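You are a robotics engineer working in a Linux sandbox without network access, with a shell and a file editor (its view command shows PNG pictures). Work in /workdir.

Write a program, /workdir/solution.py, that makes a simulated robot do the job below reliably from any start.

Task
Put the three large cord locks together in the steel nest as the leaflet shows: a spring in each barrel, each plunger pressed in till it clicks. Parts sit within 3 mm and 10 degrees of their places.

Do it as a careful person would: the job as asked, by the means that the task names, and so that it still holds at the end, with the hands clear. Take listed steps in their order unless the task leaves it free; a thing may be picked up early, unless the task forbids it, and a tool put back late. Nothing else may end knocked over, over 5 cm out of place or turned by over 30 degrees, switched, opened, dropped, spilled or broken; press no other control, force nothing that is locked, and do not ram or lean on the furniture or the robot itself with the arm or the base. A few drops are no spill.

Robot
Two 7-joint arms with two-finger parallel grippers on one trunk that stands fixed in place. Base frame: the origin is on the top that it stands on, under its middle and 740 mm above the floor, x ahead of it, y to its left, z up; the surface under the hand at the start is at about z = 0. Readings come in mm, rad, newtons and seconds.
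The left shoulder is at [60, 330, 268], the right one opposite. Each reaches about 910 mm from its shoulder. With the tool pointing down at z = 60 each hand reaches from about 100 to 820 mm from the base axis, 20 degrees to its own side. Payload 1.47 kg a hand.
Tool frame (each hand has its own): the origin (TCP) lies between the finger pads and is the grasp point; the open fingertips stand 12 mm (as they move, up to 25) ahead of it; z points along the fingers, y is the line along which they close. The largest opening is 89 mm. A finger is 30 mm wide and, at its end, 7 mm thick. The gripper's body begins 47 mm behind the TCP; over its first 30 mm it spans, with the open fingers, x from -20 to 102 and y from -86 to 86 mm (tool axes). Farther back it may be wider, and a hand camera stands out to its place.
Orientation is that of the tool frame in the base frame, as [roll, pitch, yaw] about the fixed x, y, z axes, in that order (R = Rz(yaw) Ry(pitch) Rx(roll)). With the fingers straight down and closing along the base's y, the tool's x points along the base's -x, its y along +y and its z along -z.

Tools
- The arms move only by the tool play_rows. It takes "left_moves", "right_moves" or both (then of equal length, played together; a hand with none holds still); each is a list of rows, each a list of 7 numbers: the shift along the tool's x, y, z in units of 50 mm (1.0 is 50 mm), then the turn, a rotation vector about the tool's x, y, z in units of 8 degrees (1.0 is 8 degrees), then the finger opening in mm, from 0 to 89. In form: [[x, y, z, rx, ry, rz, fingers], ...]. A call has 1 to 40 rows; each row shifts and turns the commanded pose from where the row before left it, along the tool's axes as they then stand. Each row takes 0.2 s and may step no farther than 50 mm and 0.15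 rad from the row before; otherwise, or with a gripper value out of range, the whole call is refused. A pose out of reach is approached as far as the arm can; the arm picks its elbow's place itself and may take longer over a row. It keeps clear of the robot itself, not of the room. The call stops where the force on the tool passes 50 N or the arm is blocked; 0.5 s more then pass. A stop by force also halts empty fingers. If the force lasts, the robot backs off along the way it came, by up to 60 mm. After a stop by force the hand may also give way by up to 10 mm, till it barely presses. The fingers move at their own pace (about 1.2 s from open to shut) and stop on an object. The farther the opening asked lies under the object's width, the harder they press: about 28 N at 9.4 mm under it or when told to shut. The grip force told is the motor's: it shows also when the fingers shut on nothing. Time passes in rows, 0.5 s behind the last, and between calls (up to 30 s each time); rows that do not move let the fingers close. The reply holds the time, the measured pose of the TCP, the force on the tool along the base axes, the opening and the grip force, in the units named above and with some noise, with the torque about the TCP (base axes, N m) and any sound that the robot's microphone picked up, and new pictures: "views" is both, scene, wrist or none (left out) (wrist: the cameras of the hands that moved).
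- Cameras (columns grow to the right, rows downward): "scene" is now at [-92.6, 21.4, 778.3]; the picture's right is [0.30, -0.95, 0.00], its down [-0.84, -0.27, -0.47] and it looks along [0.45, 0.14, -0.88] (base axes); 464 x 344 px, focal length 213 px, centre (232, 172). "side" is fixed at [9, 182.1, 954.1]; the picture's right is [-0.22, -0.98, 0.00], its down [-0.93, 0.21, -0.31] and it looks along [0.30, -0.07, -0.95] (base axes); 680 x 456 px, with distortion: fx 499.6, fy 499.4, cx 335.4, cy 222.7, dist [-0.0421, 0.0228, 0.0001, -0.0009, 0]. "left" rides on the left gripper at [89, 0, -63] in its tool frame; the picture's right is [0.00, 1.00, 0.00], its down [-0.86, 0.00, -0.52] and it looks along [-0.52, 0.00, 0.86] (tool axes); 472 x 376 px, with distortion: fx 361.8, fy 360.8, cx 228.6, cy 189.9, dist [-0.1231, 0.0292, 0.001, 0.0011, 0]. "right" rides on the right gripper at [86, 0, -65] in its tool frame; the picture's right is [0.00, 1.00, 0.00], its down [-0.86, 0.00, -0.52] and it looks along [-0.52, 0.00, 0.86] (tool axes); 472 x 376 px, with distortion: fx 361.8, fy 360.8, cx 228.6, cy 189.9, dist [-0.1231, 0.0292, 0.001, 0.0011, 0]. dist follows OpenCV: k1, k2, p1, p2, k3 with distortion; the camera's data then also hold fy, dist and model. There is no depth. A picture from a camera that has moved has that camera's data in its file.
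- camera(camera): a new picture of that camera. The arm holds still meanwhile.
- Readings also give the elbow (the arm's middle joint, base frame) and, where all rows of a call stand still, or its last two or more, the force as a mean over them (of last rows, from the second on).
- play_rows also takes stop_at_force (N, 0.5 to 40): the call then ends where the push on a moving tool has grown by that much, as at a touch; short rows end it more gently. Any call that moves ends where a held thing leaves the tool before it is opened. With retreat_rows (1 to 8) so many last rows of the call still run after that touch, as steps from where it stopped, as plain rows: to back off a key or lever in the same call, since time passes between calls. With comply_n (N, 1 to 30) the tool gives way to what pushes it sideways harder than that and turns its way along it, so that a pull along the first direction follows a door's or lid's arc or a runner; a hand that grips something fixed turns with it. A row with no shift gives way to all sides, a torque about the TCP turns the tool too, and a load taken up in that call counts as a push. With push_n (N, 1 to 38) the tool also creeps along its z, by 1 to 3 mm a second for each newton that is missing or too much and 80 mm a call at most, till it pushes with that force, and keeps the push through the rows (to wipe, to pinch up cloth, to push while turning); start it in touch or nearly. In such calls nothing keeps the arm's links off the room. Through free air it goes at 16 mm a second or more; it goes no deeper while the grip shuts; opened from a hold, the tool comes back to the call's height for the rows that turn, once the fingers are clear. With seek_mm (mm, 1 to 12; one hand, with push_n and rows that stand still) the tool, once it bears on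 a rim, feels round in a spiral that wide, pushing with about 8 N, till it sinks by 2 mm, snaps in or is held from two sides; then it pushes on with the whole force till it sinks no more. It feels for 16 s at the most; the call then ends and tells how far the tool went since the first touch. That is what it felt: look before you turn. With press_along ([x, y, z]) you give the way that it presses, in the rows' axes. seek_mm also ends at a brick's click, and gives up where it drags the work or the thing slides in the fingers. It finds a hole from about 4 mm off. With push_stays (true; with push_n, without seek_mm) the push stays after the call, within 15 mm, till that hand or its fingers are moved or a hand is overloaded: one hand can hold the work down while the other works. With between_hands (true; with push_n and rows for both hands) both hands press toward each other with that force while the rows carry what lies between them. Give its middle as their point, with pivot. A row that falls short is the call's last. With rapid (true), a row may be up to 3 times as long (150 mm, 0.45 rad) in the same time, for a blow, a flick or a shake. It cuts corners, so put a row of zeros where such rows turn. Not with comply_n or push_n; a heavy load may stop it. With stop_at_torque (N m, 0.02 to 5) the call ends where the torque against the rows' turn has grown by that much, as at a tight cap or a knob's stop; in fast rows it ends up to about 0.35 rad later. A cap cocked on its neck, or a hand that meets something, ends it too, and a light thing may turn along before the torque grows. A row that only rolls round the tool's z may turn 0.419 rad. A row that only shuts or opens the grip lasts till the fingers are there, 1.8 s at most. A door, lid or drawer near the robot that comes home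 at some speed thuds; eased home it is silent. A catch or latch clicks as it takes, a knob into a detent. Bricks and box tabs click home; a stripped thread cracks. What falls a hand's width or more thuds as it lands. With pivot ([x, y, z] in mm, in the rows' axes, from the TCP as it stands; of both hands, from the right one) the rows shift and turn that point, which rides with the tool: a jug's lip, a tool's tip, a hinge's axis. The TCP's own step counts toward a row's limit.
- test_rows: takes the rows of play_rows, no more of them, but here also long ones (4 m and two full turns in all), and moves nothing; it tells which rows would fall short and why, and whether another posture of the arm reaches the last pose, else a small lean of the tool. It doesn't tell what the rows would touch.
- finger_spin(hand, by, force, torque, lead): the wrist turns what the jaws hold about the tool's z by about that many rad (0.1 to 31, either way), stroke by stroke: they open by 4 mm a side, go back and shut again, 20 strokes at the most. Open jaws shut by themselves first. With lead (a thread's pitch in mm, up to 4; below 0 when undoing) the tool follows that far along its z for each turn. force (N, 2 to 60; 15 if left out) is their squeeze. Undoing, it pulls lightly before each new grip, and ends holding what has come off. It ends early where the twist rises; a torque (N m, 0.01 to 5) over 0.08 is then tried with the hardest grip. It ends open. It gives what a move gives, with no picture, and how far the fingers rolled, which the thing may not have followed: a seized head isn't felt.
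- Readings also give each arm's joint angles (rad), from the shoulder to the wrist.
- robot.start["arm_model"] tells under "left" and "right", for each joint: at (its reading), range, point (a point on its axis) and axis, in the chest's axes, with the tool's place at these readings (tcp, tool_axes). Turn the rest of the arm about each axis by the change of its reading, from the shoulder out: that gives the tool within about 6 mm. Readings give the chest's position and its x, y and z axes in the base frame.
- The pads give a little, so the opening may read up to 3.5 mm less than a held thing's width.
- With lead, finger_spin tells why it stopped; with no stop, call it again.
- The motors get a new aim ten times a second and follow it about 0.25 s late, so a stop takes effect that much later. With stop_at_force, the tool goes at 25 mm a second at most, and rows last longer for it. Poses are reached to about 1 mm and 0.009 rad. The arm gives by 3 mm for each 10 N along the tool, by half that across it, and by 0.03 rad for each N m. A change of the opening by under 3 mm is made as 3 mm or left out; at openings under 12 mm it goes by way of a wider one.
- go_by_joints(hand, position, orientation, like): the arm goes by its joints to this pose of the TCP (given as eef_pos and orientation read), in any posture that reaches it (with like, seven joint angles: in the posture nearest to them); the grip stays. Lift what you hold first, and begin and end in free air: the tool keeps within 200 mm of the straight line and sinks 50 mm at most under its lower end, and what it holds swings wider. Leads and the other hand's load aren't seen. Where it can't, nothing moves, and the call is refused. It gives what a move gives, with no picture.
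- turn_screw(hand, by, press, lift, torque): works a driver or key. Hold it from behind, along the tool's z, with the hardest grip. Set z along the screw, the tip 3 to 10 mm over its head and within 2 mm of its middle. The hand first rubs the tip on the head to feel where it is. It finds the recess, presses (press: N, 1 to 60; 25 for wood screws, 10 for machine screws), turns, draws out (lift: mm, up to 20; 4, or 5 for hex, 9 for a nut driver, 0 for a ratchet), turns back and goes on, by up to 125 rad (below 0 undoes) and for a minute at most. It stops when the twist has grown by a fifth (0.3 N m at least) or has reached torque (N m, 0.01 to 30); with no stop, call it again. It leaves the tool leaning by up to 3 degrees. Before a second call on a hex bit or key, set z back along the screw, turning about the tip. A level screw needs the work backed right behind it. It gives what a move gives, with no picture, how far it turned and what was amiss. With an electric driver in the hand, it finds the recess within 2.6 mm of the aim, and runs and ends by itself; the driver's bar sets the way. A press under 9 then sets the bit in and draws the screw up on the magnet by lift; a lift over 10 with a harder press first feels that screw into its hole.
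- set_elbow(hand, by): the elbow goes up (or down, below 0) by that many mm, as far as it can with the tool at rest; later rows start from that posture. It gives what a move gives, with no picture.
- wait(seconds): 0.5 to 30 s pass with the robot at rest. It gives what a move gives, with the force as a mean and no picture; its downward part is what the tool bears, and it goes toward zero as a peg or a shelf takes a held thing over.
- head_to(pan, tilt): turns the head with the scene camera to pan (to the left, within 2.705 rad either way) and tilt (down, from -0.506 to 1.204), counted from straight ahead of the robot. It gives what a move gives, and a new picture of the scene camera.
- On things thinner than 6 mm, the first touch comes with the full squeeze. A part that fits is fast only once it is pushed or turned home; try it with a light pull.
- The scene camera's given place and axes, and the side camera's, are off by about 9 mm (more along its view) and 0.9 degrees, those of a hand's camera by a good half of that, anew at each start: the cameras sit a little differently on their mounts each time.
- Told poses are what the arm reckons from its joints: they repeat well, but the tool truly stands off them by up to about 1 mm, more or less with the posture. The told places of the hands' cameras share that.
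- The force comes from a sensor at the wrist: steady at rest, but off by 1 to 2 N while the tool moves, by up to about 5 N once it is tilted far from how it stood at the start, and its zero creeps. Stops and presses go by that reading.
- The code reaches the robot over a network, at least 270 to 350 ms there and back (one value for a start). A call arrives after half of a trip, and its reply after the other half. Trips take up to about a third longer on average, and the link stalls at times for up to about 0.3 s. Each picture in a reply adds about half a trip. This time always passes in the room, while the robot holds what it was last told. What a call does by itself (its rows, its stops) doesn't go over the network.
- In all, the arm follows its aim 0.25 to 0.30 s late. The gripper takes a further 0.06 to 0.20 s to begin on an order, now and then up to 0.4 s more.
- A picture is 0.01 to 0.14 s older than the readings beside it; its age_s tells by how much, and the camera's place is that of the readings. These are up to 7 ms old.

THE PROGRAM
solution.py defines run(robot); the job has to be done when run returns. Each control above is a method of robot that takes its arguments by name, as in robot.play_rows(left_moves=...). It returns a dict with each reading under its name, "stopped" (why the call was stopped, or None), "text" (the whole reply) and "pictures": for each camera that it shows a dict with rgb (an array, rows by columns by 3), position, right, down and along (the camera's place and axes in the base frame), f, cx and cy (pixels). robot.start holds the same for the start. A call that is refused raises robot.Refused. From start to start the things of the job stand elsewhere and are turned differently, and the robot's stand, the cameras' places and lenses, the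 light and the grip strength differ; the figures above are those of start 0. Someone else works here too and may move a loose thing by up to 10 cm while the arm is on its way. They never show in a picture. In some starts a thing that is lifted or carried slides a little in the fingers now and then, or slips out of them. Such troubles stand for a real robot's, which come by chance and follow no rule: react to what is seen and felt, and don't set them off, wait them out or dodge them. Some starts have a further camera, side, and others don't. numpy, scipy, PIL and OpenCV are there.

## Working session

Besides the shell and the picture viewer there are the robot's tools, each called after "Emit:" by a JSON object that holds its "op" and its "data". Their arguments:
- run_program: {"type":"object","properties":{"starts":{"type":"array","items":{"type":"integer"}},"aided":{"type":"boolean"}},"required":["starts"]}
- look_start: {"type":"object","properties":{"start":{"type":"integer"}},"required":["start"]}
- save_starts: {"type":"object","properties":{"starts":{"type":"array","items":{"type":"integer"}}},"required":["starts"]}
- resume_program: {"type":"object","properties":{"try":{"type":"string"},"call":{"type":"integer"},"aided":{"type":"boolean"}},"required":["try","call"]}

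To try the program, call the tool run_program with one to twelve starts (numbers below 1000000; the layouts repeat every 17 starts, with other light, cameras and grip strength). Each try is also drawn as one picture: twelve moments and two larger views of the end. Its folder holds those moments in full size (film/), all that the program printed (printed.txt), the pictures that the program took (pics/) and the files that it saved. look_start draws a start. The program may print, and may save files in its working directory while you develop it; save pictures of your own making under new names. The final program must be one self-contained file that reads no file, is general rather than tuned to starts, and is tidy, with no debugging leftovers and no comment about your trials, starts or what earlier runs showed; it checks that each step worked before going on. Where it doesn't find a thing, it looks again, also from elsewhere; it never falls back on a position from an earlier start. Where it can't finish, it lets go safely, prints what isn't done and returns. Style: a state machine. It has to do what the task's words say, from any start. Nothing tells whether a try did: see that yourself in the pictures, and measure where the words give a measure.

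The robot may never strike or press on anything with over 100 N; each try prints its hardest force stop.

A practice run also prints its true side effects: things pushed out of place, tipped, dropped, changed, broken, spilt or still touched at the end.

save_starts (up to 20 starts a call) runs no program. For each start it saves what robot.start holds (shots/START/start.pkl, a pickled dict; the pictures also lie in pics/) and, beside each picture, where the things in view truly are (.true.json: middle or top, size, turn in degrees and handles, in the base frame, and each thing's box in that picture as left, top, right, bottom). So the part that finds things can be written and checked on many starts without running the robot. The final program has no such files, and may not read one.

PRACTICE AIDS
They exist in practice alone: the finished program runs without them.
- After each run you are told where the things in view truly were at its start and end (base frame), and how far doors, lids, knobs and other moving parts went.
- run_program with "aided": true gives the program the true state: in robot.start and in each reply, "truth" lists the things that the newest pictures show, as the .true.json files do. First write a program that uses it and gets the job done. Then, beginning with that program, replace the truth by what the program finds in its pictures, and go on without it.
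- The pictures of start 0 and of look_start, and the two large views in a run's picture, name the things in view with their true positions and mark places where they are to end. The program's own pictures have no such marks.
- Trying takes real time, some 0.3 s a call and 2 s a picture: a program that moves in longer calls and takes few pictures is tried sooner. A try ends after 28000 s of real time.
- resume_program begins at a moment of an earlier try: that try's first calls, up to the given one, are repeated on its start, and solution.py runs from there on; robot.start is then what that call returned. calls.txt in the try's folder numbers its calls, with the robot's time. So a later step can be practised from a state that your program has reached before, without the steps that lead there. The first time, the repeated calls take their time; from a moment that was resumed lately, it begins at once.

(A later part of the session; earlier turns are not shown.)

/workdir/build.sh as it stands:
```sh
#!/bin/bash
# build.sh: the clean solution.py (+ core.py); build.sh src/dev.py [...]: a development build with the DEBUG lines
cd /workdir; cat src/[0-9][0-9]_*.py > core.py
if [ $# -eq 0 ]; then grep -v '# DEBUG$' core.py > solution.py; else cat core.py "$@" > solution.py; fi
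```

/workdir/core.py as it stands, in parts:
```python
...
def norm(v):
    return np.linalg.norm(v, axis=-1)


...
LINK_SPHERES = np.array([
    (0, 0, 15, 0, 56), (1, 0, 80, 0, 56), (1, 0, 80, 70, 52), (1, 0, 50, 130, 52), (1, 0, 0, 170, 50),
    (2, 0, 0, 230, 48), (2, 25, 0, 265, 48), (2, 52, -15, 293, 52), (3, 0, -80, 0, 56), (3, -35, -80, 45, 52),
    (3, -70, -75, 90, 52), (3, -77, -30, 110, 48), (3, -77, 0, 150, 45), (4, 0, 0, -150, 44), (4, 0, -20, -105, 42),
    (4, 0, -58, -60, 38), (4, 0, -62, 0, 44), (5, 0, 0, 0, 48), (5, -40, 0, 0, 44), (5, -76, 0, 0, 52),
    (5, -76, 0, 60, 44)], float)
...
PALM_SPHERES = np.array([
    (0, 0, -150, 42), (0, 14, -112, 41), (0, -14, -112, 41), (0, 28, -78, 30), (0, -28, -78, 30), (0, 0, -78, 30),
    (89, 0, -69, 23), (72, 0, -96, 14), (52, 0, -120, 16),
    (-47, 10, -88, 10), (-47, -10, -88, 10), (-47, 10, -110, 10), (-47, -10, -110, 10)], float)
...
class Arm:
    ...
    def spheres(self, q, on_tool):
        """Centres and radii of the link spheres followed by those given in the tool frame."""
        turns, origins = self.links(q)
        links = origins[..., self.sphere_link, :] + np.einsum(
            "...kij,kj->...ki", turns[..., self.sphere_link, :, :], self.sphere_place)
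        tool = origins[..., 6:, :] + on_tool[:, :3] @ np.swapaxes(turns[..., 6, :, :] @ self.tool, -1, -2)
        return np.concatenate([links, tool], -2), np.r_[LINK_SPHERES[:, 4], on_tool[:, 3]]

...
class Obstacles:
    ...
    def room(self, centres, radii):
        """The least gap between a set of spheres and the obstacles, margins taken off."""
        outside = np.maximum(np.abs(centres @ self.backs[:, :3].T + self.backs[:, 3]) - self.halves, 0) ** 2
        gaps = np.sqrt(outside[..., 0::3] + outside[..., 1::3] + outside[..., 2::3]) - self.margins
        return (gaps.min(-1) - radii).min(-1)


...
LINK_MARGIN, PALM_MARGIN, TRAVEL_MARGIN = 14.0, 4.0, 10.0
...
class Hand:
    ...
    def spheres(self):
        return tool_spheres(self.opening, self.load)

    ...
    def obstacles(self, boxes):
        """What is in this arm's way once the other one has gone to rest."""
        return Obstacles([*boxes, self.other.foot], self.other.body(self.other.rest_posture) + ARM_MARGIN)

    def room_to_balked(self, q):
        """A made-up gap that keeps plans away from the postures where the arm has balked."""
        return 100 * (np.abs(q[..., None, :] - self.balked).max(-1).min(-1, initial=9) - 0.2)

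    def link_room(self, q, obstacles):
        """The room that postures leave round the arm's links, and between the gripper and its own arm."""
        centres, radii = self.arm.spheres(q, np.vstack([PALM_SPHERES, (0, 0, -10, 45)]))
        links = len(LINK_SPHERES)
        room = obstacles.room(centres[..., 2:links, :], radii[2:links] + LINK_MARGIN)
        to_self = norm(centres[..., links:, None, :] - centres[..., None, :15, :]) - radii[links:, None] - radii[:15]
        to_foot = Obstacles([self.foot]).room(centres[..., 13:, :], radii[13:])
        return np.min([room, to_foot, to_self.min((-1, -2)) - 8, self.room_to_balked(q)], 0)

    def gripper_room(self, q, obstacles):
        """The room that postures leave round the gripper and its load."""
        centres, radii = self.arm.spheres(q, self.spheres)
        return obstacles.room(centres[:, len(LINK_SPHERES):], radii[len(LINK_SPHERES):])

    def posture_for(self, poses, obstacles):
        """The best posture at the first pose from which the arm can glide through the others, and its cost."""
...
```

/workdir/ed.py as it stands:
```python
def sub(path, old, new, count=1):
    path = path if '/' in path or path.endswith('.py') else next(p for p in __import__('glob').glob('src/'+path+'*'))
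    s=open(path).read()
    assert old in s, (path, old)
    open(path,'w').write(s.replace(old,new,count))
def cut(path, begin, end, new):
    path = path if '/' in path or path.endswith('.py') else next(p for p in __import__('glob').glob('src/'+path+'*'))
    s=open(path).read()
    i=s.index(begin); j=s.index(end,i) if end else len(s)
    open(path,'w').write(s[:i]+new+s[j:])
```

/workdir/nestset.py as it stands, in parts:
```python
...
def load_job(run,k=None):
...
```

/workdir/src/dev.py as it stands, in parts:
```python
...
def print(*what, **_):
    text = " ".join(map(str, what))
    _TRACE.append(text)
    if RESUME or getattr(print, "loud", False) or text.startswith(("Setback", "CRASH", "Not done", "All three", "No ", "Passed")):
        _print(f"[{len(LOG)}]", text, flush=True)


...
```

```bash
cd /workdir && cat > t61.py <<'E'
import pickle,numpy as np,glob,os
np.set_printoptions(precision=2,suppress=True,linewidth=200)
rows=[]
for f in sorted(glob.glob('runs/0[234]*/log.pkl')):
    try: s,log=pickle.load(open(f,'rb'))
    except Exception as e: continue
    cur=dict(s)
    for n,a,r in log:
        if n=='go_by_joints': rows.append((f.split('/')[1],a['hand'],isinstance(r,str),np.array(a['like']),np.array(cur[a['hand']+'_joint angles']),np.array(a['position']),r if isinstance(r,str) else ''))
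        if not isinstance(r,str): cur.update({k:v for k,v in r.items() if k!='pictures'})
pickle.dump(rows,open('v/swings.pkl','wb'))
E
time python3 t61.py; python3 - <<'E'
import pickle,numpy as np,collections
np.set_printoptions(precision=2,suppress=True,linewidth=200)
rows=pickle.load(open('/workdir/v/swings.pkl','rb'))
bins=[0,2.5,2.7,2.8,2.9,2.95,3.0,3.05,3.2]
print(bins)
for only in (False,True):
    rr=[r for r in rows if r[0].startswith('042')==only]
    print(np.histogram([r[3][3] for r in rr if not r[2]],bins)[0],np.histogram([r[3][3] for r in rr if r[2]],bins)[0])
print(collections.Counter(r[0] for r in rows if r[2]))
seen=set()
for r in rows:
    if r[2] and not r[0].startswith('042'):
        k=tuple(np.round(r[3],1))
        if k not in seen: seen.add(k); print(r[0],r[1],r[4],'->',r[3],r[5].round(),r[6][:25])
E
```

```text
[0, 2.5, 2.7, 2.8, 2.9, 2.95, 3.0, 3.05, 3.2]
[1580  287   64   87   30   36   17    4] [22 17  1  1 14  0 16  0]
[20  5  1  2  3  0  1  0] [ 0  1  0  0  3 12 27 33]
Counter({'042_start208': 76, '033_start10': 18, '038_start118': 18, '030_start35': 13, '033_start3': 6, '038_start106': 5, '033_start0': 2, '038_start103': 2, '033_start14': 1, '033_start15': 1, '033_start7': 1, '038_start104': 1, '038_start105': 1, '038_start107': 1, '040_start208': 1})
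030_start35 right [-0.21 -0.72  1.41  2.68  1.76  0.21 -0.67] -> [-0.17 -0.64  2.03  2.91  2.39 -0.26 -0.5 ] [ 252. -174.   68.] it found no way there; no
033_start0 right [ 1.51  0.19 -0.51  2.52  2.24  0.67 -2.62] -> [ 0.79  0.57 -0.02  1.6   0.36  1.36  0.62] [375.  83. 109.] it found no way there; no
033_start0 right [ 1.51  0.12 -0.5   2.52  2.19  0.61 -2.58] -> [0.43 0.61 0.44 1.61 0.12 1.31 0.78] [375.  83. 109.] it found no way there; no
033_start10 right [-0.62 -0.18 -0.05  2.86 -1.95 -0.84  0.21] -> [-0.39 -0.17  0.03  2.64 -0.72  0.21  0.31] [ 485. -476.  155.] it found no way there; no
033_start10 right [-0.62 -0.24 -0.04  2.83 -2.01 -0.87  0.32] -> [-0.39 -0.5   0.04  2.63 -0.75  0.19  0.36] [ 503. -477.  315.] it found no way there; no
033_start10 right [-0.6  -0.98 -0.03  2.79 -2.06 -0.88  0.42] -> [-0.39 -0.77  0.04  2.61 -0.78  0.18  0.41] [ 479. -459.  449.] it found no way there; no
033_start10 right [-0.62 -0.97 -0.01  2.74 -2.08 -0.92  0.47] -> [-0.62 -1.67 -0.01  2.74 -2.08 -0.92  0.47] [ 264. -218.  466.] it found no way there; no
033_start10 right [-0.63 -0.97  0.    2.69 -2.1  -0.95  0.52] -> [-0.23 -0.43  0.08  2.53 -0.68  0.33  0.57] [ 534. -410.  313.] it found no way there; no
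033_start10 right [-0.65 -0.96  0.01  2.63 -2.12 -0.98  0.56] -> [-0.63 -0.55  0.13  2.26 -0.76  0.07  0.49] [ 521. -523.  578.] it found no way there; no
033_start10 right [-0.66 -0.95  0.03  2.58 -2.13 -1.    0.6 ] -> [-0.52 -0.74 -0.11  2.68 -0.82  0.08  0.69] [ 439. -554.  416.] it found no way there; no
033_start10 right [-0.67 -0.94  0.04  2.52 -2.14 -1.03  0.64] -> [-0.67 -1.64  0.04  2.52 -2.14 -1.03  0.64] [ 239. -192.  504.] it found no way there; no
033_start10 right [-0.69 -0.92  0.04  2.47 -2.15 -1.06  0.67] -> [-0.65 -0.59  0.13  2.56 -0.84 -0.03  0.61] [ 504. -512.  428.] it found no way there; no
033_start10 right [-0.7  -0.91  0.05  2.41 -2.16 -1.09  0.71] -> [-0.18 -0.48  0.2   2.6  -0.7  -0.23  0.67] [ 548. -237.  394.] it found no way there; no
033_start10 right [-0.71 -0.89  0.06  2.35 -2.17 -1.12  0.74] -> [-0.71 -1.39  0.06  2.35 -2.17 -1.12  0.74] [ 261. -204.  524.] it found no way there; no
033_start10 right [-0.62 -0.95 -0.01  2.24 -2.18 -1.32  0.76] -> [-0.35 -0.45  0.01  2.31 -0.83 -0.12  0.58] [ 573. -428.  530.] it found no way there; no
033_start10 right [-0.76 -0.81  0.1   1.97 -1.46 -0.77  0.71] -> [-0.61 -0.54  0.12  2.03 -0.8  -0.11  0.61] [ 514. -469.  731.] it found no way there; no
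033_start10 right [-0.76 -0.77  0.1   1.89 -1.51 -0.77  0.78] -> [-0.47 -0.76  0.1   2.16 -0.5   0.24  0.59] [ 455. -450.  710.] it found no way there; no
033_start10 right [-0.56 -0.75  0.11  1.78 -1.45 -0.57  0.94] -> [-0.42 -0.53  0.12  1.93 -0.93 -0.07  0.84] [ 522. -371.  769.] it found no way there; no
033_start10 right [-0.76 -0.9   0.16  1.78 -1.6  -0.67  1.14] -> [-0.58 -0.48  0.16  2.16 -0.55  0.23  0.81] [ 546. -518.  573.] it found no way there; no
033_start10 right [-0.59 -0.87  0.19  1.66 -1.55 -0.5   1.33] -> [-0.44 -0.62  0.18  1.84 -1.01 -0.02  1.13] [ 469. -324.  837.] it found no way there; no
033_start10 right [-0.59 -0.87  0.19  1.66 -1.55 -0.5   1.33] -> [ 0.16 -0.59  0.13  2.27 -1.24  0.26  1.89] [ 521. -172.  557.] it found no way there; no
033_start14 right [ 2.51 -0.31  0.22  2.27 -0.08  1.24 -1.18] -> [ 2.19 -1.19  0.25  1.8  -0.12  1.78 -1.31] [ -50. -285.  621.] it found no way there; no
033_start15 right [ 0.46  0.24  0.1   2.42 -1.83  0.76  2.55] -> [ 0.6   0.24  0.07  2.09 -0.07  1.32 -0.08] [ 360. -110.  110.] it found no way there; no
033_start3 right [ 1.2  -0.88 -1.41  2.92  2.55  0.22  2.62] -> [ 0.74 -0.34 -0.68  2.46  1.21  0.81  1.2 ] [ 502. -173.  288.] it found no way there; no
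033_start3 right [ 1.15 -0.91 -1.32  2.92  2.6   0.16  2.62] -> [ 0.79 -0.76 -0.62  2.47  1.22  0.74  1.21] [ 462. -172.  461.] it found no way there; no
033_start3 right [ 1.2  -1.02 -1.29  2.87  2.62 -0.07  2.67] -> [ 0.86 -0.41 -0.65  2.42  1.23  0.54  1.23] [ 529. -160.  330.] it found no way there; no
033_start3 right [ 1.17 -1.03 -1.22  2.86  2.66 -0.11  2.67] -> [ 1.17 -1.73 -1.22  2.86  2.66 -0.11  2.67] [ 349. -170.  334.] it found no way there; no
033_start3 right [ 0.95 -0.71 -0.78  2.61  2.06  0.16  1.96] -> [ 0.79 -0.4  -0.45  2.37  1.43  0.45  1.19] [ 534. -121.  379.] it found no way there; no
033_start3 right [ 0.36 -1.01 -0.58  2.7   1.91  0.73  2.47] -> [ 0.42 -0.41  0.08  2.02 -0.16  1.32 -0.2 ] [ 428. -166.  400.] it found no way there; no
033_start7 left [-0.33 -0.63 -0.01  1.85 -0.01  1.93  1.65] -> [ 1.65 -0.95 -0.3   2.52 -0.    2.04 -2.66] [ 78. 240. 300.] it found no way there; no
038_start103 left [ 0.1   0.23  0.25  2.44  1.12  1.04 -2.57] -> [0.93 0.49 0.03 1.75 0.42 1.24 0.76] [ 277. -133.  110.] it found no way there; no
038_start103 right [-0.13  0.72  1.37  2.47 -0.66  1.72 -2.78] -> [ 0.12 -0.17  0.67  2.53 -0.25  1.47 -1.27] [ 255. -238.  143.] it found no way there; no
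038_start104 right [-0.57 -0.67  1.63  2.7  -1.24  0.93  2.79] -> [-0.27 -0.41  1.5   2.93 -1.    0.81  2.68] [ 311. -224.   77.] it found no way there; no
038_start105 right [ 1.33 -0.8  -1.38  2.95  2.5   0.13  2.63] -> [ 0.97 -0.28 -0.67  2.52  1.22  0.72  1.28] [448. -85. 230.] it found no way there; no
038_start106 right [-0.3  -0.37 -0.04  1.67 -0.01  1.84  1.66] -> [ 0.59 -0.98 -0.35  2.52 -0.07  2.07 -2.7 ] [ 148. -324.  301.] it found no way there; no
038_start107 left [ 1.27 -0.16 -0.11  2.82  2.09  0.48 -2.59] -> [ 0.77  0.02 -0.33  2.42  0.27  1.3   0.28] [279. 166. 106.] it found no way there; no
038_start118 right [ 2.74  0.33 -1.54  2.45  0.22  1.43  2.71] -> [ 1.1  -0.26 -0.26  2.23  0.08  1.22  0.31] [301. -29. 254.] it found no way there; no
038_start118 right [ 2.74  0.33 -1.54  2.45  0.22  1.43  2.71] -> [ 1.92  0.03 -0.9   2.34  0.15  1.33  1.51] [189. -64. 122.] it found no way there; no
038_start118 right [-0.08 -0.67  0.41  2.35  0.36  1.45  1.94] -> [ 0.58 -0.97  0.77  3.04  0.72  1.05  2.24] [ 139. -132.   97.] it found no way there; no
038_start118 right [-0.01 -0.77  0.48  2.36  0.45  1.54  2.  ] -> [ 0.73 -1.18  0.92  3.04  0.89  1.24  2.38] [  82. -128.   97.] it found no way there; no
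038_start118 right [ 0.84 -0.43  0.01  2.85  0.44  1.15 -2.56] -> [ 0.63 -1.08  0.85  3.05  0.81  1.15  2.28] [ 116. -132.   97.] it found no way there; no
038_start118 right [ 0.67 -1.    0.73  3.03  0.76  1.14  1.68] -> [ 0.65 -1.04  0.79  3.04  0.79  1.14  1.98] [ 110. -128.  100.] it found no way there; no
038_start118 right [ 1.05 -0.27 -0.38  2.69  0.26  1.14 -2.6 ] -> [ 0.49 -1.2   0.94  3.04  0.91  1.26  2.14] [ 127. -139.   97.] it found no way there; no
038_start118 right [ 0.55 -1.09  0.78  3.    0.84  1.25  1.54] -> [ 0.52 -1.15  0.86  3.02  0.87  1.25  1.84] [ 116. -129.  105.] it found no way there; no
real	0m4.565s
user	0m1.242s
sys	0m0.768s
```

```bash
cd /workdir && cat > t62.py <<'E'
from nestset import *
rows=pickle.load(open('v/swings.pkl','rb'))
job=load_job('runs/040_start208'); H={h.side:h for h in job.hands}
def feats(h,q):
    c,r=h.arm.spheres(q,np.vstack([S.PALM_SPHERES,(0,0,-10,45)])); L=len(S.LINK_SPHERES)
    foot=S.Obstacles([h.foot])
    return np.array([foot.room(c[8:13],r[8:13]),foot.room(c[13:L],r[13:L]),foot.room(c[L:],r[L:]),S.Obstacles(S.TRUNK).room(c[2:L],r[2:L]),S.Obstacles(S.TRUNK).room(c[L:],r[L:]),
      (S.norm(c[13:L,None]-c[None,:5])-r[13:L,None]-r[:5]).min(), (S.norm(c[L:,None]-c[None,:5])-r[L:,None]-r[:5]).min()])
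out=[];seen=set()
for run,side,ref,q,q0,p,t in rows:
    k=(side,ref,*np.round(q/0.15))
    if q[3]>2.88 and k not in seen and (not ref or np.abs(q-q0).max()<1.2):
        seen.add(k); out.append((ref,feats(H[side],q),q,run))
print('fore-foot wrist-foot palm-foot link-trunk palm-trunk wrist-upper palm-upper')
for ref,f,q,run in sorted(out,key=lambda o:o[1][1])[:70]: print('REF' if ref else 'ok ',f.round(0),q,run)
E
python3 t62.py
```

```text
fore-foot wrist-foot palm-foot link-trunk palm-trunk wrist-upper palm-upper
ok  [144.  22.  83. 263. 220.  58. 134.] [ 1.32 -0.79 -1.36  2.95  2.49  0.14  2.66] 033_start3
ok  [144.  22.  83. 259. 220.  58. 134.] [ 1.31 -0.76 -1.33  2.96  2.45  0.15  2.72] 038_start105
ok  [146.  31. 103. 256. 265.  66. 147.] [ 1.2  -0.89 -1.42  2.92  2.56  0.21  2.59] 033_start3
REF [108.  31.  29.  79.  64. -34.  74.] [ 1.08 -1.01  1.8   3.08  0.41  0.99  1.98] 042_start208
REF [142.  34.  67.  46. 120. -26.  44.] [-0.17 -0.64  2.03  2.91  2.39 -0.26 -0.5 ] 030_start35
ok  [157.  37. 128. 165. 329.  34. 147.] [-0.55 -0.29  0.22  2.95  1.33  0.9  -2.52] 033_start8
ok  [155.  42. 111. 155. 281.  45. 148.] [-0.2  -0.32 -0.07  2.97  1.04  0.92 -2.5 ] 033_start10
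ok  [140.  49.  94. 165. 208.  26. 107.] [ 0.23 -0.51  0.17  3.08 -1.86  0.23  2.28] 033_start15
REF [132.  51.  23.  83.  71. -14.  69.] [ 1.3  -0.61  1.26  3.06 -0.17  1.08  2.41] 042_start208
REF [131.  52.  29.  85.  66.   1.  63.] [ 0.49 -1.2   0.94  3.04  0.91  1.26  2.14] 038_start118
REF [132.  52.  22.  50.  34.   2.  56.] [ 0.73 -1.18  0.92  3.04  0.89  1.24  2.38] 038_start118
REF [131.  54.  24.  90.  74. -13.  67.] [ 1.39 -0.7   1.27  3.06 -0.02  1.08  2.32] 042_start208
REF [132.  54.  23.  87.  74. -13.  67.] [ 1.37 -0.67  1.27  3.06 -0.06  1.09  2.34] 042_start208
REF [131.  54.  24.  85.  72. -14.  68.] [ 1.35 -0.7   1.29  3.06 -0.01  1.07  2.32] 042_start208
ok  [143.  55. 104. 166. 245.  52. 132.] [ 0.28 -0.42  0.02  3.05 -1.92  0.46  2.44] 038_start104
REF [135.  55.  30.  73.  54.   9.  69.] [ 0.63 -1.08  0.85  3.05  0.81  1.15  2.28] 038_start118
REF [132.  55.  23.  79.  73. -13.  67.] [ 1.3  -0.68  1.29  3.05 -0.01  1.08  2.34] 042_start208
ok  [159.  55. 134. 150. 319.  45. 149.] [-0.15 -0.62 -0.12  2.97  1.03  0.91 -2.49] 033_start10
REF [138.  55.  25.  72.  68.   3.  80.] [ 1.41 -0.4   0.99  3.05 -0.47  1.12  2.62] 042_start208
ok  [155.  56. 133.  75.  16.  80. 173.] [ 2.24 -0.56 -1.26  2.92 -2.58  0.51  2.16] 033_start11
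REF [133.  56.  20.  66.  74. -13.  66.] [ 1.2  -0.66  1.31  3.05 -0.02  1.1   2.36] 042_start208
REF [138.  57.  24.  80.  71.   3.  78.] [ 1.46 -0.46  0.99  3.05 -0.38  1.13  2.56] 042_start208
REF [134.  58.  18.  45.  77. -12.  65.] [ 1.   -0.64  1.35  3.04 -0.04  1.11  2.4 ] 042_start208
REF [138.  58.  24.  83.  72.   3.  77.] [ 1.48 -0.49  0.99  3.05 -0.35  1.13  2.54] 042_start208
REF [139.  59.  48.  75.  48.  16.  72.] [ 0.65 -1.04  0.79  3.04  0.79  1.14  1.98] 038_start118
REF [138.  60.  52.  85.  54.  11.  63.] [ 0.52 -1.15  0.86  3.02  0.87  1.25  1.84] 038_start118
REF [138.  60.  25.  91.  75.   3.  75.] [ 1.56 -0.56  1.01  3.05 -0.23  1.12  2.48] 042_start208
REF [140.  61.  42.  90.  70.  19.  83.] [ 0.58 -0.97  0.77  3.04  0.72  1.05  2.24] 038_start118
REF [138.  61.  24.  92.  77.   3.  74.] [ 1.57 -0.56  1.    3.05 -0.22  1.13  2.47] 042_start208
REF [135.  61.  21.  15.  84. -10.  65.] [ 0.6  -0.64  1.43  3.02 -0.08  1.12  2.46] 042_start208
REF [139.  61.  23.  88.  76.   4.  75.] [ 1.54 -0.53  1.    3.04 -0.26  1.14  2.49] 042_start208
REF [113.  62.  37.  72. 160. -15.  72.] [-0.04 -1.34  1.84  2.96  0.58  1.26  1.95] 042_start208
ok  [142.  63.  73.  78.  44.  22.  72.] [ 0.66 -1.    0.74  3.02  0.76  1.15  1.68] 038_start118
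REF [140.  64.  20.  61.  77.   2.  72.] [ 1.32 -0.52  1.08  3.03 -0.2   1.14  2.52] 042_start208
REF [140.  64.  19.  55.  78.   2.  73.] [ 1.27 -0.49  1.07  3.03 -0.23  1.15  2.54] 042_start208
REF [141.  65.  18.  40.  79.   1.  70.] [ 1.13 -0.5   1.11  3.02 -0.22  1.16  2.55] 042_start208
ok  [142.  65.  40.  69.  49.  30.  86.] [ 0.8  -0.88  0.63  3.04  0.59  0.96  2.44] 038_start118
ok  [140.  65. 100. 147. 380.  60. 131.] [-0.26 -0.69 -0.37  3.08 -0.35  0.75  1.02] 038_start107
REF [141.  66.  18.  35.  78.   2.  71.] [ 1.08 -0.49  1.11  3.02 -0.23  1.17  2.57] 042_start208
REF [142.  67.  18.  26.  78.   2.  71.] [ 0.96 -0.46  1.13  3.01 -0.27  1.18  2.61] 042_start208
ok  [142.  67.  62. 153. 126.  53. 121.] [ 0.81 -0.63  0.11  3.07  0.1   0.7   2.56] 040_start208
ok  [144.  69.  80.  85.  47.  23.  64.] [ 0.56 -1.09  0.77  3.    0.83  1.24  1.55] 038_start118
REF [143.  69.  21.  10.  84.   0.  69.] [ 0.72 -0.5   1.2   3.   -0.25  1.18  2.61] 042_start208
REF [143.  70.  21.   8.  88.   1.  69.] [ 0.68 -0.48  1.19  3.   -0.27  1.19  2.63] 042_start208
REF [144.  71.  23.   7.  93.   1.  69.] [ 0.56 -0.47  1.23  3.   -0.28  1.19  2.65] 042_start208
ok  [158.  72. 168. 170. 265.  58. 176.] [ 0.31 -0.59  0.2   2.97  0.68  0.39 -0.9 ] 038_start112
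ok  [158.  72. 169. 171. 266.  59. 177.] [ 0.32 -0.58  0.18  2.97  0.67  0.38 -0.9 ] 038_start104
ok  [149.  72.  86.  85.  39.  36.  76.] [ 0.68 -0.92  0.63  3.    0.72  1.15  1.07] 038_start118
REF [145.  73.  27.  23. 111.   1.  70.] [ 0.36 -0.45  1.25  2.99 -0.33  1.19  2.7 ] 042_start208
ok  [146.  74.  34. 124. 160.  52.  90.] [ 0.8  -0.6   0.2   3.04 -0.28  1.13  2.58] 038_start107
ok  [155.  76. 167. 180. 260.  66. 176.] [ 0.45 -0.6   0.04  2.99  0.48  0.35 -0.74] 020_start14
ok  [166.  76. 159. 155. 357.  73. 181.] [ 0.01 -0.45 -0.19  2.91  0.78  0.62 -1.86] 033_start1
ok  [153.  78.  95. 201. 277.  85.  97.] [-0.66  0.23 -0.03  2.88 -1.85 -0.8   0.04] 033_start10
ok  [148.  78. 106. 119.  79.  68. 146.] [ 1.1  -0.56 -0.08  3.03 -0.07  0.67 -2.16] 038_start106
ok  [148.  78. 110. 116.  75.  67. 146.] [ 1.09 -0.55 -0.06  3.03 -0.05  0.67 -2.14] 040_start208
ok  [151.  80. 100.  79. 141.  66. 142.] [ 0.97 -0.33  0.08  2.99 -1.05  0.95  2.54] 038_start108
ok  [149.  80.  54. 105. 145.  59. 104.] [ 0.91 -0.55  0.14  3.02 -0.39  1.08  2.54] 038_start118
ok  [151.  80. 101.  79. 141.  68. 143.] [ 1.   -0.33  0.06  2.99 -1.06  0.96  2.54] 033_start6
ok  [150.  81.  98. 178. 122.  65. 138.] [ 0.77 -0.54  0.01  3.02  0.01  0.66 -2.36] 038_start114
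ok  [141.  82.  35.  23.  18.  68.  90.] [ 2.32 -0.95 -0.74  3.04 -0.7   1.03 -2.48] 038_start118
REF [137.  82.  34.  58. 136.  -0.  58.] [ 0.11 -0.94  1.47  2.96  0.16  1.25  2.25] 042_start208
REF [138.  82.  39.  61. 140.  -0.  60.] [ 0.09 -0.95  1.46  2.96  0.16  1.22  2.16] 042_start208
REF [131.  84.  47.  63. 149.  -5.  62.] [ 0.01 -1.15  1.54  2.95  0.38  1.23  1.79] 042_start208
REF [150.  84. 109.  60. 128.   6. 102.] [-0.27 -0.41  1.5   2.93 -1.    0.81  2.68] 038_start104
ok  [156.  86.  94.  88.  40.  46.  75.] [ 0.63 -0.97  0.6   2.96  0.74  1.23  0.96] 038_start118
REF [146.  87.  42.  69. 143.   7.  63.] [ 0.15 -0.76  1.26  2.96 -0.05  1.21  2.26] 042_start208
ok  [147.  89. 110.  74. 114.  63. 123.] [ 1.18 -0.93 -0.01  3.04 -0.54  0.9   1.46] 038_start107
ok  [161.  89.  94. 101.  38.  56.  88.] [ 0.74 -0.76  0.43  2.95  0.63  1.15 -0.14] 038_start118
ok  [155.  89. 131. 146. 102.  72. 158.] [ 0.94 -0.49 -0.02  2.99 -0.01  0.64 -0.7 ] 038_start103
ok  [152.  92. 103. 189. 211.  67. 123.] [ 0.52 -0.74 -0.    3.01 -0.    0.87  0.52] 038_start103
```

```bash
cd /workdir && python3 - <<'E'
from ed import *
cut('60','    def link_room(self, q, obstacles):','    def gripper_room','''    def link_room(self, q, obstacles):
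        """The room that postures leave round the arm's links, and between the arm's two ends."""
        centres, radii = self.arm.spheres(q, np.vstack([PALM_SPHERES, (0, 0, -10, 45)]))
        wrist, palm = 13, len(LINK_SPHERES)

        def gap(outer, inner):
            apart = norm(centres[..., outer, None, :] - centres[..., None, inner, :])
            return (apart - radii[outer, None] - radii[inner]).min((-1, -2))

        room = obstacles.room(centres[..., 2:palm, :], radii[2:palm] + LINK_MARGIN)
        to_foot = Obstacles([self.foot]).room(centres[..., wrist:, :], radii[wrist:])
        to_forearm, to_shoulder = gap(np.s_[palm:], np.s_[:15]) - 8, gap(np.s_[wrist:palm], np.s_[:5]) - 24
        return np.min([room, to_foot, to_forearm, to_shoulder, self.room_to_balked(q)], 0)

''')
E
./build.sh; python3 lint.py 120; python3 t58.py | sed -n '/-----/,$p' | tail -22; cat t4all.sh; time bash t4all.sh 2>&1 | tail -40
```

```text
unused local no_bias _grasp
unused local no_bias _hand
unused def __str__
unused local change_of_hands _grasp
undefined set() 2436 lines
-----
0 right plunger (flat) at (168, -174) 3.9 True [ 0.81 -0.59 -0.04  3.02  0.26  0.99 -2.54]
no free way for the right arm
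1 right plunger (flat) at (168, -174) 4.1 True [ 1.17 -0.66 -0.5   3.02 -0.06  0.97 -2.3 ]
   swing [ 1.54 -0.96  0.17  2.93 -0.94  1.38  0.18]
   swing [ 1.17 -0.66 -0.5   3.02 -0.06  0.97 -2.3 ]
(python3 t4.py 0 1 2 3 4 5 6 7 8 > /tmp/a.txt 2>&1 & python3 t4.py 9 10 11 12 13 14 15 16 > /tmp/b.txt 2>&1; wait); cat /tmp/a.txt /tmp/b.txt | awk '/rest/{print substr($0,1,3), $NF; next} {c=0; for(i=1;i<=NF;i++) if($i=="cost") c=$(i+1); if(c>2.4||/NONE|STAGED|rror/) print}'
   plunger (flat) at (387, -264) right cost 2.5 grasp 0.8 w 18 tilt 40  0.1s
   plunger (flat) at (326, -156) right cost 3.9 grasp 0.0 w 18 tilt 55  0.1s
4 l 7
   plunger (flat) at (201, -160) left cost 4.5 grasp 2.1 w 30 tilt 20 STAGED plunger (flat) at (168, -175) 1.3 3.5s
   plunger (flat) at (191, -271) left cost 6.2 grasp 1.3 w 18 tilt 32 STAGED plunger (flat) at (168, -205) 3.7 1.8s
5 l 8
   plunger (flat) at (300, 125) left cost 2.7 grasp 1.4 w 12 tilt 0 STAGED plunger (flat) at (348, 125) 0.9 1.5s
   plunger (flat) at (194, 83) left cost 1.5 grasp 0.0 w 18 tilt 0 STAGED plunger (flat) at (348, 125) 0.9 1.6s
6 l 9
   plunger (flat) at (468, -98) left cost 3.1 grasp 0.8 w 18 tilt 40  0.1s
   plunger (flat) at (355, -23) right cost 3.1 grasp 0.8 w 18 tilt 40  0.1s
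7 l 8
   plunger (flat) at (449, 187) right cost 1.0 grasp 0.0 w 18 tilt 0 STAGED plunger (flat) at (448, 125) 0.7 1.8s
   plunger (flat) at (245, 163) left cost 2.7 grasp 0.8 w 18 tilt 40  0.2s
8 l 9
   plunger (flat) at (327, -238) right cost 1.8 grasp 0.0 w 18 tilt 0 STAGED plunger (flat) at (313, -217) 1.2 2.2s
9 l 8
   plunger (flat) at (442, -129) left cost 3.5 grasp 1.3 w 18 tilt 40  0.1s
   plunger (flat) at (471, -81) left cost 2.6 grasp 0.8 w 18 tilt 40  0.1s
10  9
   barrel (upright) at (108, 26) right cost 3.1 grasp 2.5 w 20 tilt 15  0.1s
   spring (upright) at (443, -218) right cost 2.9 grasp 2.5 w 8 tilt 0  0.1s
   plunger (flat) at (282, -94) left cost 3.1 grasp 1.4 w 12 tilt 0 STAGED plunger (flat) at (313, -217) 1.2 1.8s
11  9
   plunger (flat) at (178, -20) left cost 2.9 grasp 0.3 w 18 tilt 47  0.2s
12  8
   spring (upright) at (449, -154) right cost 4.9 grasp 4.5 w 8 tilt 0  3.3s
   plunger (flat) at (457, 206) right cost 1.2 grasp 0.0 w 18 tilt 0 STAGED plunger (flat) at (268, 155) 1.0 1.8s
   plunger (flat) at (323, 67) right cost 3.1 grasp 1.8 w 30 tilt 0 STAGED plunger (flat) at (268, 125) 1.0 1.9s
13  7
   plunger (flat) at (435, 45) left cost 2.5 grasp 0.8 w 18 tilt 40  0.1s
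14  8
   plunger (flat) at (346, -67) right cost 1.5 grasp 0.0 w 18 tilt 0 STAGED plunger (flat) at (441, -90) 0.6 1.8s
15  9
   barrel (edge) at (249, -1) left cost 1.5 grasp 0.0 w 15 tilt 0 STAGED barrel (edge) at (271, -175) 1.2 2.5s
   plunger (flat) at (593, -228) right cost 1.7 grasp 0.0 w 18 tilt 0 STAGED plunger (flat) at (441, -90) 0.7 1.6s
   plunger (flat) at (340, -222) left cost 1.5 grasp 0.0 w 18 tilt 0 STAGED plunger (flat) at (313, -217) 1.0 2.0s
16  9
   plunger (flat) at (230, -498) right cost 3.1 grasp 0.3 w 18 tilt 47 STAGED plunger (flat) at (218, -225) 1.6 2.4s
   plunger (flat) at (367, -325) left cost 4.1 grasp 0.9 w 18 tilt 20 STAGED plunger (flat) at (218, -225) 2.3 2.0s
real	0m32.636s
user	0m59.330s
sys	0m1.019s
```

```bash
cd /workdir && head -5 stats.py; mkdir -p /tmp/old && cat bak/src_run039/[0-9][0-9]_*.py > /tmp/old/core.py && cp stats.py t4.py t45.py /tmp/old/ && (timeout 560 python3 t45.py 4 16 3 > /tmp/new45.txt 2>&1 & timeout 560 python3 /tmp/old/t45.py 4 16 3 > /tmp/old45.txt 2>&1; wait); echo NEW; cat /tmp/new45.txt; echo OLD; cat /tmp/old45.txt
```

```text
import pickle,json,glob,numpy as np,cv2
from core import *
from ortho import NEST
def truth(i):
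    th={}
NEW
4 plunger (flat) at (142, -299) NONE  0s
4 plunger (flat) at (152, -309) NONE  0s
4 plunger (flat) at (144, -262) cost 7.0 staged True  6s
done 4
16 spring (upright) at (429, -107) NONE  0s
done 16
done 3
OLD
4 plunger (flat) at (142, -299) NONE  0s
4 plunger (flat) at (152, -309) NONE  0s
4 plunger (flat) at (144, -262) cost 7.0 staged True  6s
done 4
16 spring (upright) at (429, -107) NONE  0s
done 16
done 3
```

```bash
cd /workdir && ./build.sh src/dev.py && cp -r src bak/src_ctx11a
```

```text
(no output)
```

Emit:
{"op": "run_program", "data": {"starts": [216,217,218,219,220,225,242,237,224,236]}}

```text
start 216: the program ran to its end; ended at 474 s after 261 calls; force stops 0; side effects: none; picture: runs/043_start216/film.png
truly, at the start (base frame, mm): large lock barrel middle [499.0, 457.0, 18.0], turned -131.0 degrees; large lock barrel middle [307.0, 337.0, 18.0], turned 116.0 degrees; large lock spring middle [435.0, -197.0, 7.0], turned 166.0 degrees; large lock barrel middle [281.0, 125.0, 18.0], turned 144.0 degrees; large lock plunger middle [457.0, 206.0, 6.0], turned 42.0 degrees; large lock plunger middle [323.0, 67.0, 6.0], turned 9.0 degrees; large lock plunger middle [438.0, 130.0, 6.0], turned 37.0 degrees; leaflet middle [608.0, 82.0, 133.0], turned -92.0 degrees; plunger rack middle [410.0, -89.0, 9.0], turned -67.0 degrees; barrel rack middle [368.0, 315.0, 9.0], turned -90.0 degrees
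truly, at the end (base frame, mm): large lock barrel middle [358.0, 83.0, 24.0], turned 90.0 degrees; large lock barrel middle [358.0, 125.0, 24.0], turned 90.0 degrees; large lock spring middle [358.0, 125.0, 17.0], turned 158.0 degrees; large lock barrel middle [358.0, 167.0, 24.0], turned 90.0 degrees; large lock plunger middle [358.0, 83.0, 40.0], turned -92.0 degrees; large lock plunger middle [358.0, 125.0, 40.0], turned -90.0 degrees; large lock plunger middle [358.0, 167.0, 40.0], turned -91.0 degrees; plunger rack middle [409.0, -88.0, 9.0], turned -67.0 degrees
[261] All three cord locks are together.

start 217: the program ran to its end; ended at 427 s after 236 calls; force stops 0; side effects: none; picture: runs/043_start217/film.png
truly, at the start (base frame, mm): large lock barrel middle [488.0, 75.0, 18.0], turned 82.0 degrees; large lock spring middle [416.0, -151.0, 7.0], turned 90.0 degrees; large lock barrel middle [177.0, 33.0, 18.0], turned 16.0 degrees; large lock barrel middle [436.0, 483.0, 18.0], turned -94.0 degrees; large lock plunger middle [435.0, 45.0, 6.0], turned 140.0 degrees; large lock plunger middle [266.0, 171.0, 6.0], turned 110.0 degrees; large lock plunger middle [464.0, -77.0, 6.0], turned 91.0 degrees; plunger rack middle [368.0, -65.0, 9.0], turned -90.0 degrees; barrel rack middle [368.0, 315.0, 9.0], turned -90.0 degrees; leaflet middle [621.0, 212.0, 133.0], turned -88.0 degrees
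truly, at the end (base frame, mm): large lock barrel middle [358.0, 125.0, 24.0], turned 90.0 degrees; large lock barrel middle [358.0, 83.0, 24.0], turned 90.0 degrees; large lock barrel middle [358.0, 167.0, 24.0], turned -90.0 degrees; large lock spring middle [358.0, 83.0, 17.0], turned -61.0 degrees; large lock plunger middle [358.0, 125.0, 40.0], turned -89.0 degrees; large lock plunger middle [358.0, 167.0, 40.0], turned -90.0 degrees; large lock plunger middle [358.0, 83.0, 40.0], turned 89.0 degrees; plunger rack middle [368.0, -65.0, 9.0], turned -90.0 degrees
[109] Setback in approach: the spring (flat) at (177, 33) is not seen there any more
[236] All three cord locks are together.

start 218: the program ran to its end; ended at 528 s after 300 calls; force stops 0; side effects: none; picture: runs/043_start218/film.png
truly, at the start (base frame, mm): large lock barrel middle [423.0, -102.0, 18.0], turned 57.0 degrees; large lock spring middle [288.0, -138.0, 7.0], turned 162.0 degrees; large lock barrel middle [235.0, 77.0, 18.0], turned 81.0 degrees; large lock spring middle [408.0, -185.0, 13.0], turned 42.0 degrees; large lock barrel middle [212.0, -121.0, 18.0], turned 20.0 degrees; large lock spring middle [467.0, -130.0, 7.0], turned -158.0 degrees; large lock plunger middle [346.0, -67.0, 6.0], turned 153.0 degrees; large lock plunger middle [583.0, -370.0, 6.0], turned 146.0 degrees; large lock plunger middle [309.0, -194.0, 6.0], turned 45.0 degrees; leaflet middle [549.0, 23.0, 133.0], turned -45.0 degrees; plunger rack middle [518.0, -281.0, 9.0], turned -45.0 degrees; barrel rack middle [250.0, -12.0, 9.0], turned -45.0 degrees
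truly, at the end (base frame, mm): large lock barrel middle [347.0, -123.0, 24.0], turned 135.0 degrees; large lock spring middle [348.0, -123.0, 17.0], turned -75.0 degrees; large lock barrel middle [407.0, -183.0, 24.0], turned 135.0 degrees; large lock spring middle [406.0, -183.0, 17.0], turned 18.0 degrees; large lock barrel middle [377.0, -153.0, 24.0], turned 135.0 degrees; large lock spring middle [377.0, -153.0, 17.0], turned -175.0 degrees; large lock plunger middle [407.0, -183.0, 40.0], turned -45.0 degrees; large lock plunger middle [347.0, -123.0, 40.0], turned -45.0 degrees
[300] All three cord locks are together.

start 219: the program ran to its end; ended at 507 s after 275 calls; force stops 0; side effects: none; picture: runs/043_start219/film.png
truly, at the start (base frame, mm): large lock barrel middle [249.0, -1.0, 10.0], turned 38.0 degrees; large lock spring middle [351.0, -80.0, 7.0], turned 168.0 degrees; large lock barrel middle [409.0, -100.0, 18.0], turned -48.0 degrees; large lock spring middle [482.0, -111.0, 7.0], turned -13.0 degrees; large lock barrel middle [445.0, -143.0, 18.0], turned -122.0 degrees; large lock spring middle [494.0, -396.0, 7.0], turned 34.0 degrees; large lock plunger middle [593.0, -228.0, 6.0], turned 123.0 degrees; large lock plunger middle [543.0, -172.0, 6.0], turned -111.0 degrees; large lock plunger middle [340.0, -222.0, 6.0], turned -94.0 degrees; barrel rack middle [286.0, 40.0, 9.0], turned -49.0 degrees; leaflet middle [616.0, -28.0, 133.0], turned -48.0 degrees; plunger rack middle [518.0, -281.0, 9.0], turned -45.0 degrees
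truly, at the end (base frame, mm): large lock barrel middle [407.0, -183.0, 24.0], turned -45.0 degrees; large lock spring middle [347.0, -124.0, 17.0], turned -110.0 degrees; large lock barrel middle [347.0, -124.0, 24.0], turned -45.0 degrees; large lock barrel middle [377.0, -153.0, 24.0], turned -45.0 degrees; large lock plunger middle [407.0, -183.0, 40.0], turned -47.0 degrees; large lock plunger middle [347.0, -124.0, 40.0], turned -45.0 degrees; large lock plunger middle [377.0, -153.0, 40.0], turned -45.0 degrees
[275] All three cord locks are together.

start 220: the program ran to its end; ended at 537 s after 289 calls; force stops 0; side effects: none; picture: runs/043_start220/film.png
truly, at the start (base frame, mm): large lock barrel middle [130.0, -117.0, 18.0], turned 125.0 degrees; large lock spring middle [323.0, -528.0, 7.0], turned -3.0 degrees; large lock barrel middle [207.0, -250.0, 18.0], turned -71.0 degrees; large lock spring middle [382.0, -260.0, 7.0], turned -58.0 degrees; large lock barrel middle [442.0, -5.0, 18.0], turned -54.0 degrees; large lock plunger middle [230.0, -498.0, 6.0], turned 105.0 degrees; large lock plunger middle [367.0, -325.0, 6.0], turned 95.0 degrees; large lock plunger middle [168.0, -304.0, 6.0], turned 131.0 degrees; plunger rack middle [318.0, -415.0, 9.0], turned -90.0 degrees; leaflet middle [535.0, -313.0, 133.0], turned -82.0 degrees; barrel rack middle [318.0, -35.0, 9.0], turned -90.0 degrees
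truly, at the end (base frame, mm): large lock barrel middle [308.0, -225.0, 24.0], turned 90.0 degrees; large lock spring middle [308.0, -267.0, 17.0], turned 88.0 degrees; large lock barrel middle [308.0, -183.0, 24.0], turned -90.0 degrees; large lock spring middle [308.0, -225.0, 17.0], turned -30.0 degrees; large lock barrel middle [308.0, -267.0, 24.0], turned -90.0 degrees; large lock plunger middle [308.0, -225.0, 40.0], turned -91.0 degrees; large lock plunger middle [308.0, -183.0, 40.0], turned -92.0 degrees; large lock plunger middle [168.0, -304.0, 6.0], turned 131.0 degrees
[190] Setback in carry: the plunger cannot be brought to its place
[231] Passed over in search: no hand can look at (695, -74)
[237] Passed over in search: no hand can look at (-30, -326)
[256] Passed over in search: no hand can look at (538, -89)
[287] Passed over in search: no hand can look at (572, -535)
[287] No plunger that can be taken was found.
[289] Not done: cord lock 3 has no plunger.

start 225: the program ran to its end; ended at 471 s after 258 calls; force stops 0; side effects: none; picture: runs/043_start225/film.png
truly, at the start (base frame, mm): large lock barrel middle [356.0, -184.0, 18.0], turned -87.0 degrees; large lock barrel middle [181.0, 124.0, 18.0], turned -179.0 degrees; large lock barrel middle [163.0, -186.0, 18.0], turned -164.0 degrees; large lock spring middle [308.0, -251.0, 7.0], turned -126.0 degrees; large lock plunger middle [208.0, -10.0, 6.0], turned -180.0 degrees; large lock plunger middle [201.0, -160.0, 6.0], turned 171.0 degrees; large lock plunger middle [191.0, -271.0, 6.0], turned -113.0 degrees; leaflet middle [494.0, -207.0, 133.0], turned -94.0 degrees; barrel rack middle [268.0, 15.0, 9.0], turned -90.0 degrees; plunger rack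 middle [268.0, -365.0, 9.0], turned -90.0 degrees
truly, at the end (base frame, mm): large lock barrel middle [258.0, -175.0, 24.0], turned -90.0 degrees; large lock barrel middle [258.0, -217.0, 24.0], turned -90.0 degrees; large lock barrel middle [258.0, -133.0, 24.0], turned -90.0 degrees; large lock plunger middle [258.0, -133.0, 40.0], turned -89.0 degrees; large lock plunger middle [258.0, -175.0, 40.0], turned -88.0 degrees; large lock plunger middle [258.0, -217.0, 40.0], turned -89.0 degrees
[258] All three cord locks are together.

start 242: the program ran to its end; ended at 530 s after 269 calls; force stops 0; side effects: none; picture: runs/043_start242/film.png
truly, at the start (base frame, mm): large lock barrel middle [356.0, -184.0, 18.0], turned -87.0 degrees; large lock barrel middle [181.0, 124.0, 18.0], turned -179.0 degrees; large lock barrel middle [163.0, -186.0, 18.0], turned -164.0 degrees; large lock plunger middle [208.0, -10.0, 6.0], turned -180.0 degrees; large lock plunger middle [201.0, -160.0, 6.0], turned 171.0 degrees; large lock plunger middle [191.0, -271.0, 6.0], turned -113.0 degrees; plunger rack middle [268.0, -365.0, 9.0], turned -90.0 degrees; leaflet middle [494.0, -207.0, 133.0], turned -94.0 degrees; barrel rack middle [268.0, 15.0, 9.0], turned -90.0 degrees
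truly, at the end (base frame, mm): large lock barrel middle [258.0, -175.0, 24.0], turned -90.0 degrees; large lock barrel middle [258.0, -217.0, 24.0], turned -90.0 degrees; large lock barrel middle [258.0, -133.0, 24.0], turned -90.0 degrees; large lock plunger middle [258.0, -133.0, 40.0], turned -90.0 degrees; large lock plunger middle [258.0, -175.0, 40.0], turned -93.0 degrees; large lock plunger middle [258.0, -217.0, 40.0], turned -88.0 degrees
[112] Setback in approach: the spring (flat) at (179, 121) is not seen there any more
[269] All three cord locks are together.

start 237: the program ran to its end; ended at 455 s after 251 calls; force stops 0; side effects: none; picture: runs/043_start237/film.png
truly, at the start (base frame, mm): large lock barrel middle [130.0, -117.0, 18.0], turned 125.0 degrees; large lock spring middle [323.0, -528.0, 7.0], turned -3.0 degrees; large lock barrel middle [207.0, -250.0, 18.0], turned -71.0 degrees; large lock spring middle [382.0, -260.0, 7.0], turned -58.0 degrees; large lock barrel middle [442.0, -5.0, 18.0], turned -54.0 degrees; large lock spring middle [371.0, -174.0, 7.0], turned -19.0 degrees; large lock plunger middle [230.0, -498.0, 6.0], turned 105.0 degrees; large lock plunger middle [367.0, -325.0, 6.0], turned 94.0 degrees; large lock plunger middle [168.0, -304.0, 6.0], turned 131.0 degrees; plunger rack middle [318.0, -415.0, 9.0], turned -90.0 degrees; barrel rack middle [318.0, -35.0, 9.0], turned -90.0 degrees; leaflet middle [535.0, -313.0, 133.0], turned -82.0 degrees
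truly, at the end (base frame, mm): large lock barrel middle [308.0, -225.0, 24.0], turned 90.0 degrees; large lock spring middle [308.0, -267.0, 17.0], turned 104.0 degrees; large lock barrel middle [308.0, -183.0, 24.0], turned -90.0 degrees; large lock spring middle [308.0, -225.0, 17.0], turned -25.0 degrees; large lock barrel middle [308.0, -267.0, 24.0], turned -90.0 degrees; large lock plunger middle [308.0, -267.0, 40.0], turned -91.0 degrees; large lock plunger middle [308.0, -183.0, 40.0], turned -90.0 degrees; large lock plunger middle [308.0, -225.0, 40.0], turned -90.0 degrees
[183] Setback in carry: the plunger cannot be brought to its place
[251] All three cord locks are together.

start 224: the program ran to its end; ended at 494 s after 256 calls; force stops 0; side effects: none; picture: runs/043_start224/film.png
truly, at the start (base frame, mm): large lock barrel middle [261.0, -151.0, 18.0], turned -155.0 degrees; large lock spring middle [481.0, -383.0, 7.0], turned 108.0 degrees; large lock barrel middle [379.0, -41.0, 18.0], turned -158.0 degrees; large lock spring middle [502.0, -151.0, 7.0], turned 25.0 degrees; large lock barrel middle [454.0, -145.0, 18.0], turned 154.0 degrees; large lock spring middle [654.0, -272.0, 7.0], turned 32.0 degrees; large lock plunger middle [378.0, -346.0, 6.0], turned -147.0 degrees; large lock plunger middle [387.0, -264.0, 6.0], turned -152.0 degrees; large lock plunger middle [326.0, -156.0, 6.0], turned -33.0 degrees; leaflet middle [569.0, 26.0, 133.0], turned -44.0 degrees; barrel rack middle [250.0, -12.0, 9.0], turned -45.0 degrees; plunger rack middle [518.0, -281.0, 9.0], turned -45.0 degrees
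truly, at the end (base frame, mm): large lock barrel middle [407.0, -183.0, 24.0], turned -45.0 degrees; large lock barrel middle [377.0, -153.0, 24.0], turned -45.0 degrees; large lock barrel middle [347.0, -124.0, 24.0], turned 135.0 degrees; large lock spring middle [406.0, -183.0, 17.0], turned 117.0 degrees; large lock plunger middle [347.0, -124.0, 40.0], turned -45.0 degrees; large lock plunger middle [407.0, -183.0, 40.0], turned -41.0 degrees; large lock plunger middle [377.0, -153.0, 40.0], turned -47.0 degrees
[199] Setback in approach: the plunger (flat) at (387, -264) is not seen there any more
[223] Setback in carry: the plunger has slipped out
[256] All three cord locks are together.

start 236: the program ran to its end; ended at 585 s after 316 calls; force stops 0; side effects: none; picture: runs/043_start236/film.png
truly, at the start (base frame, mm): large lock barrel middle [249.0, -1.0, 10.0], turned 38.0 degrees; large lock spring middle [351.0, -80.0, 7.0], turned 168.0 degrees; large lock barrel middle [409.0, -100.0, 18.0], turned -48.0 degrees; large lock spring middle [482.0, -111.0, 7.0], turned -13.0 degrees; large lock barrel middle [445.0, -143.0, 18.0], turned -122.0 degrees; large lock spring middle [494.0, -396.0, 7.0], turned 34.0 degrees; large lock plunger middle [593.0, -228.0, 6.0], turned 123.0 degrees; large lock plunger middle [543.0, -172.0, 6.0], turned -111.0 degrees; large lock plunger middle [340.0, -222.0, 6.0], turned -94.0 degrees; plunger rack middle [518.0, -281.0, 9.0], turned -45.0 degrees; barrel rack middle [286.0, 40.0, 9.0], turned -49.0 degrees; leaflet middle [616.0, -28.0, 133.0], turned -48.0 degrees
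truly, at the end (base frame, mm): large lock barrel middle [407.0, -183.0, 24.0], turned -45.0 degrees; large lock spring middle [347.0, -124.0, 17.0], turned -107.0 degrees; large lock barrel middle [377.0, -153.0, 24.0], turned -45.0 degrees; large lock spring middle [377.0, -154.0, 17.0], turned -46.0 degrees; large lock barrel middle [347.0, -124.0, 24.0], turned -45.0 degrees; large lock spring middle [407.0, -183.0, 17.0], turned 171.0 degrees; large lock plunger middle [407.0, -183.0, 40.0], turned -45.0 degrees; large lock plunger middle [347.0, -124.0, 40.0], turned -44.0 degrees; large lock plunger middle [377.0, -153.0, 40.0], turned -45.0 degrees; barrel rack middle [286.0, 40.0, 9.0], turned -49.0 degrees
[28] Setback in take: the barrel has slipped out
[263] Setback in carry: the plunger has slipped out
[316] All three cord locks are together.
```

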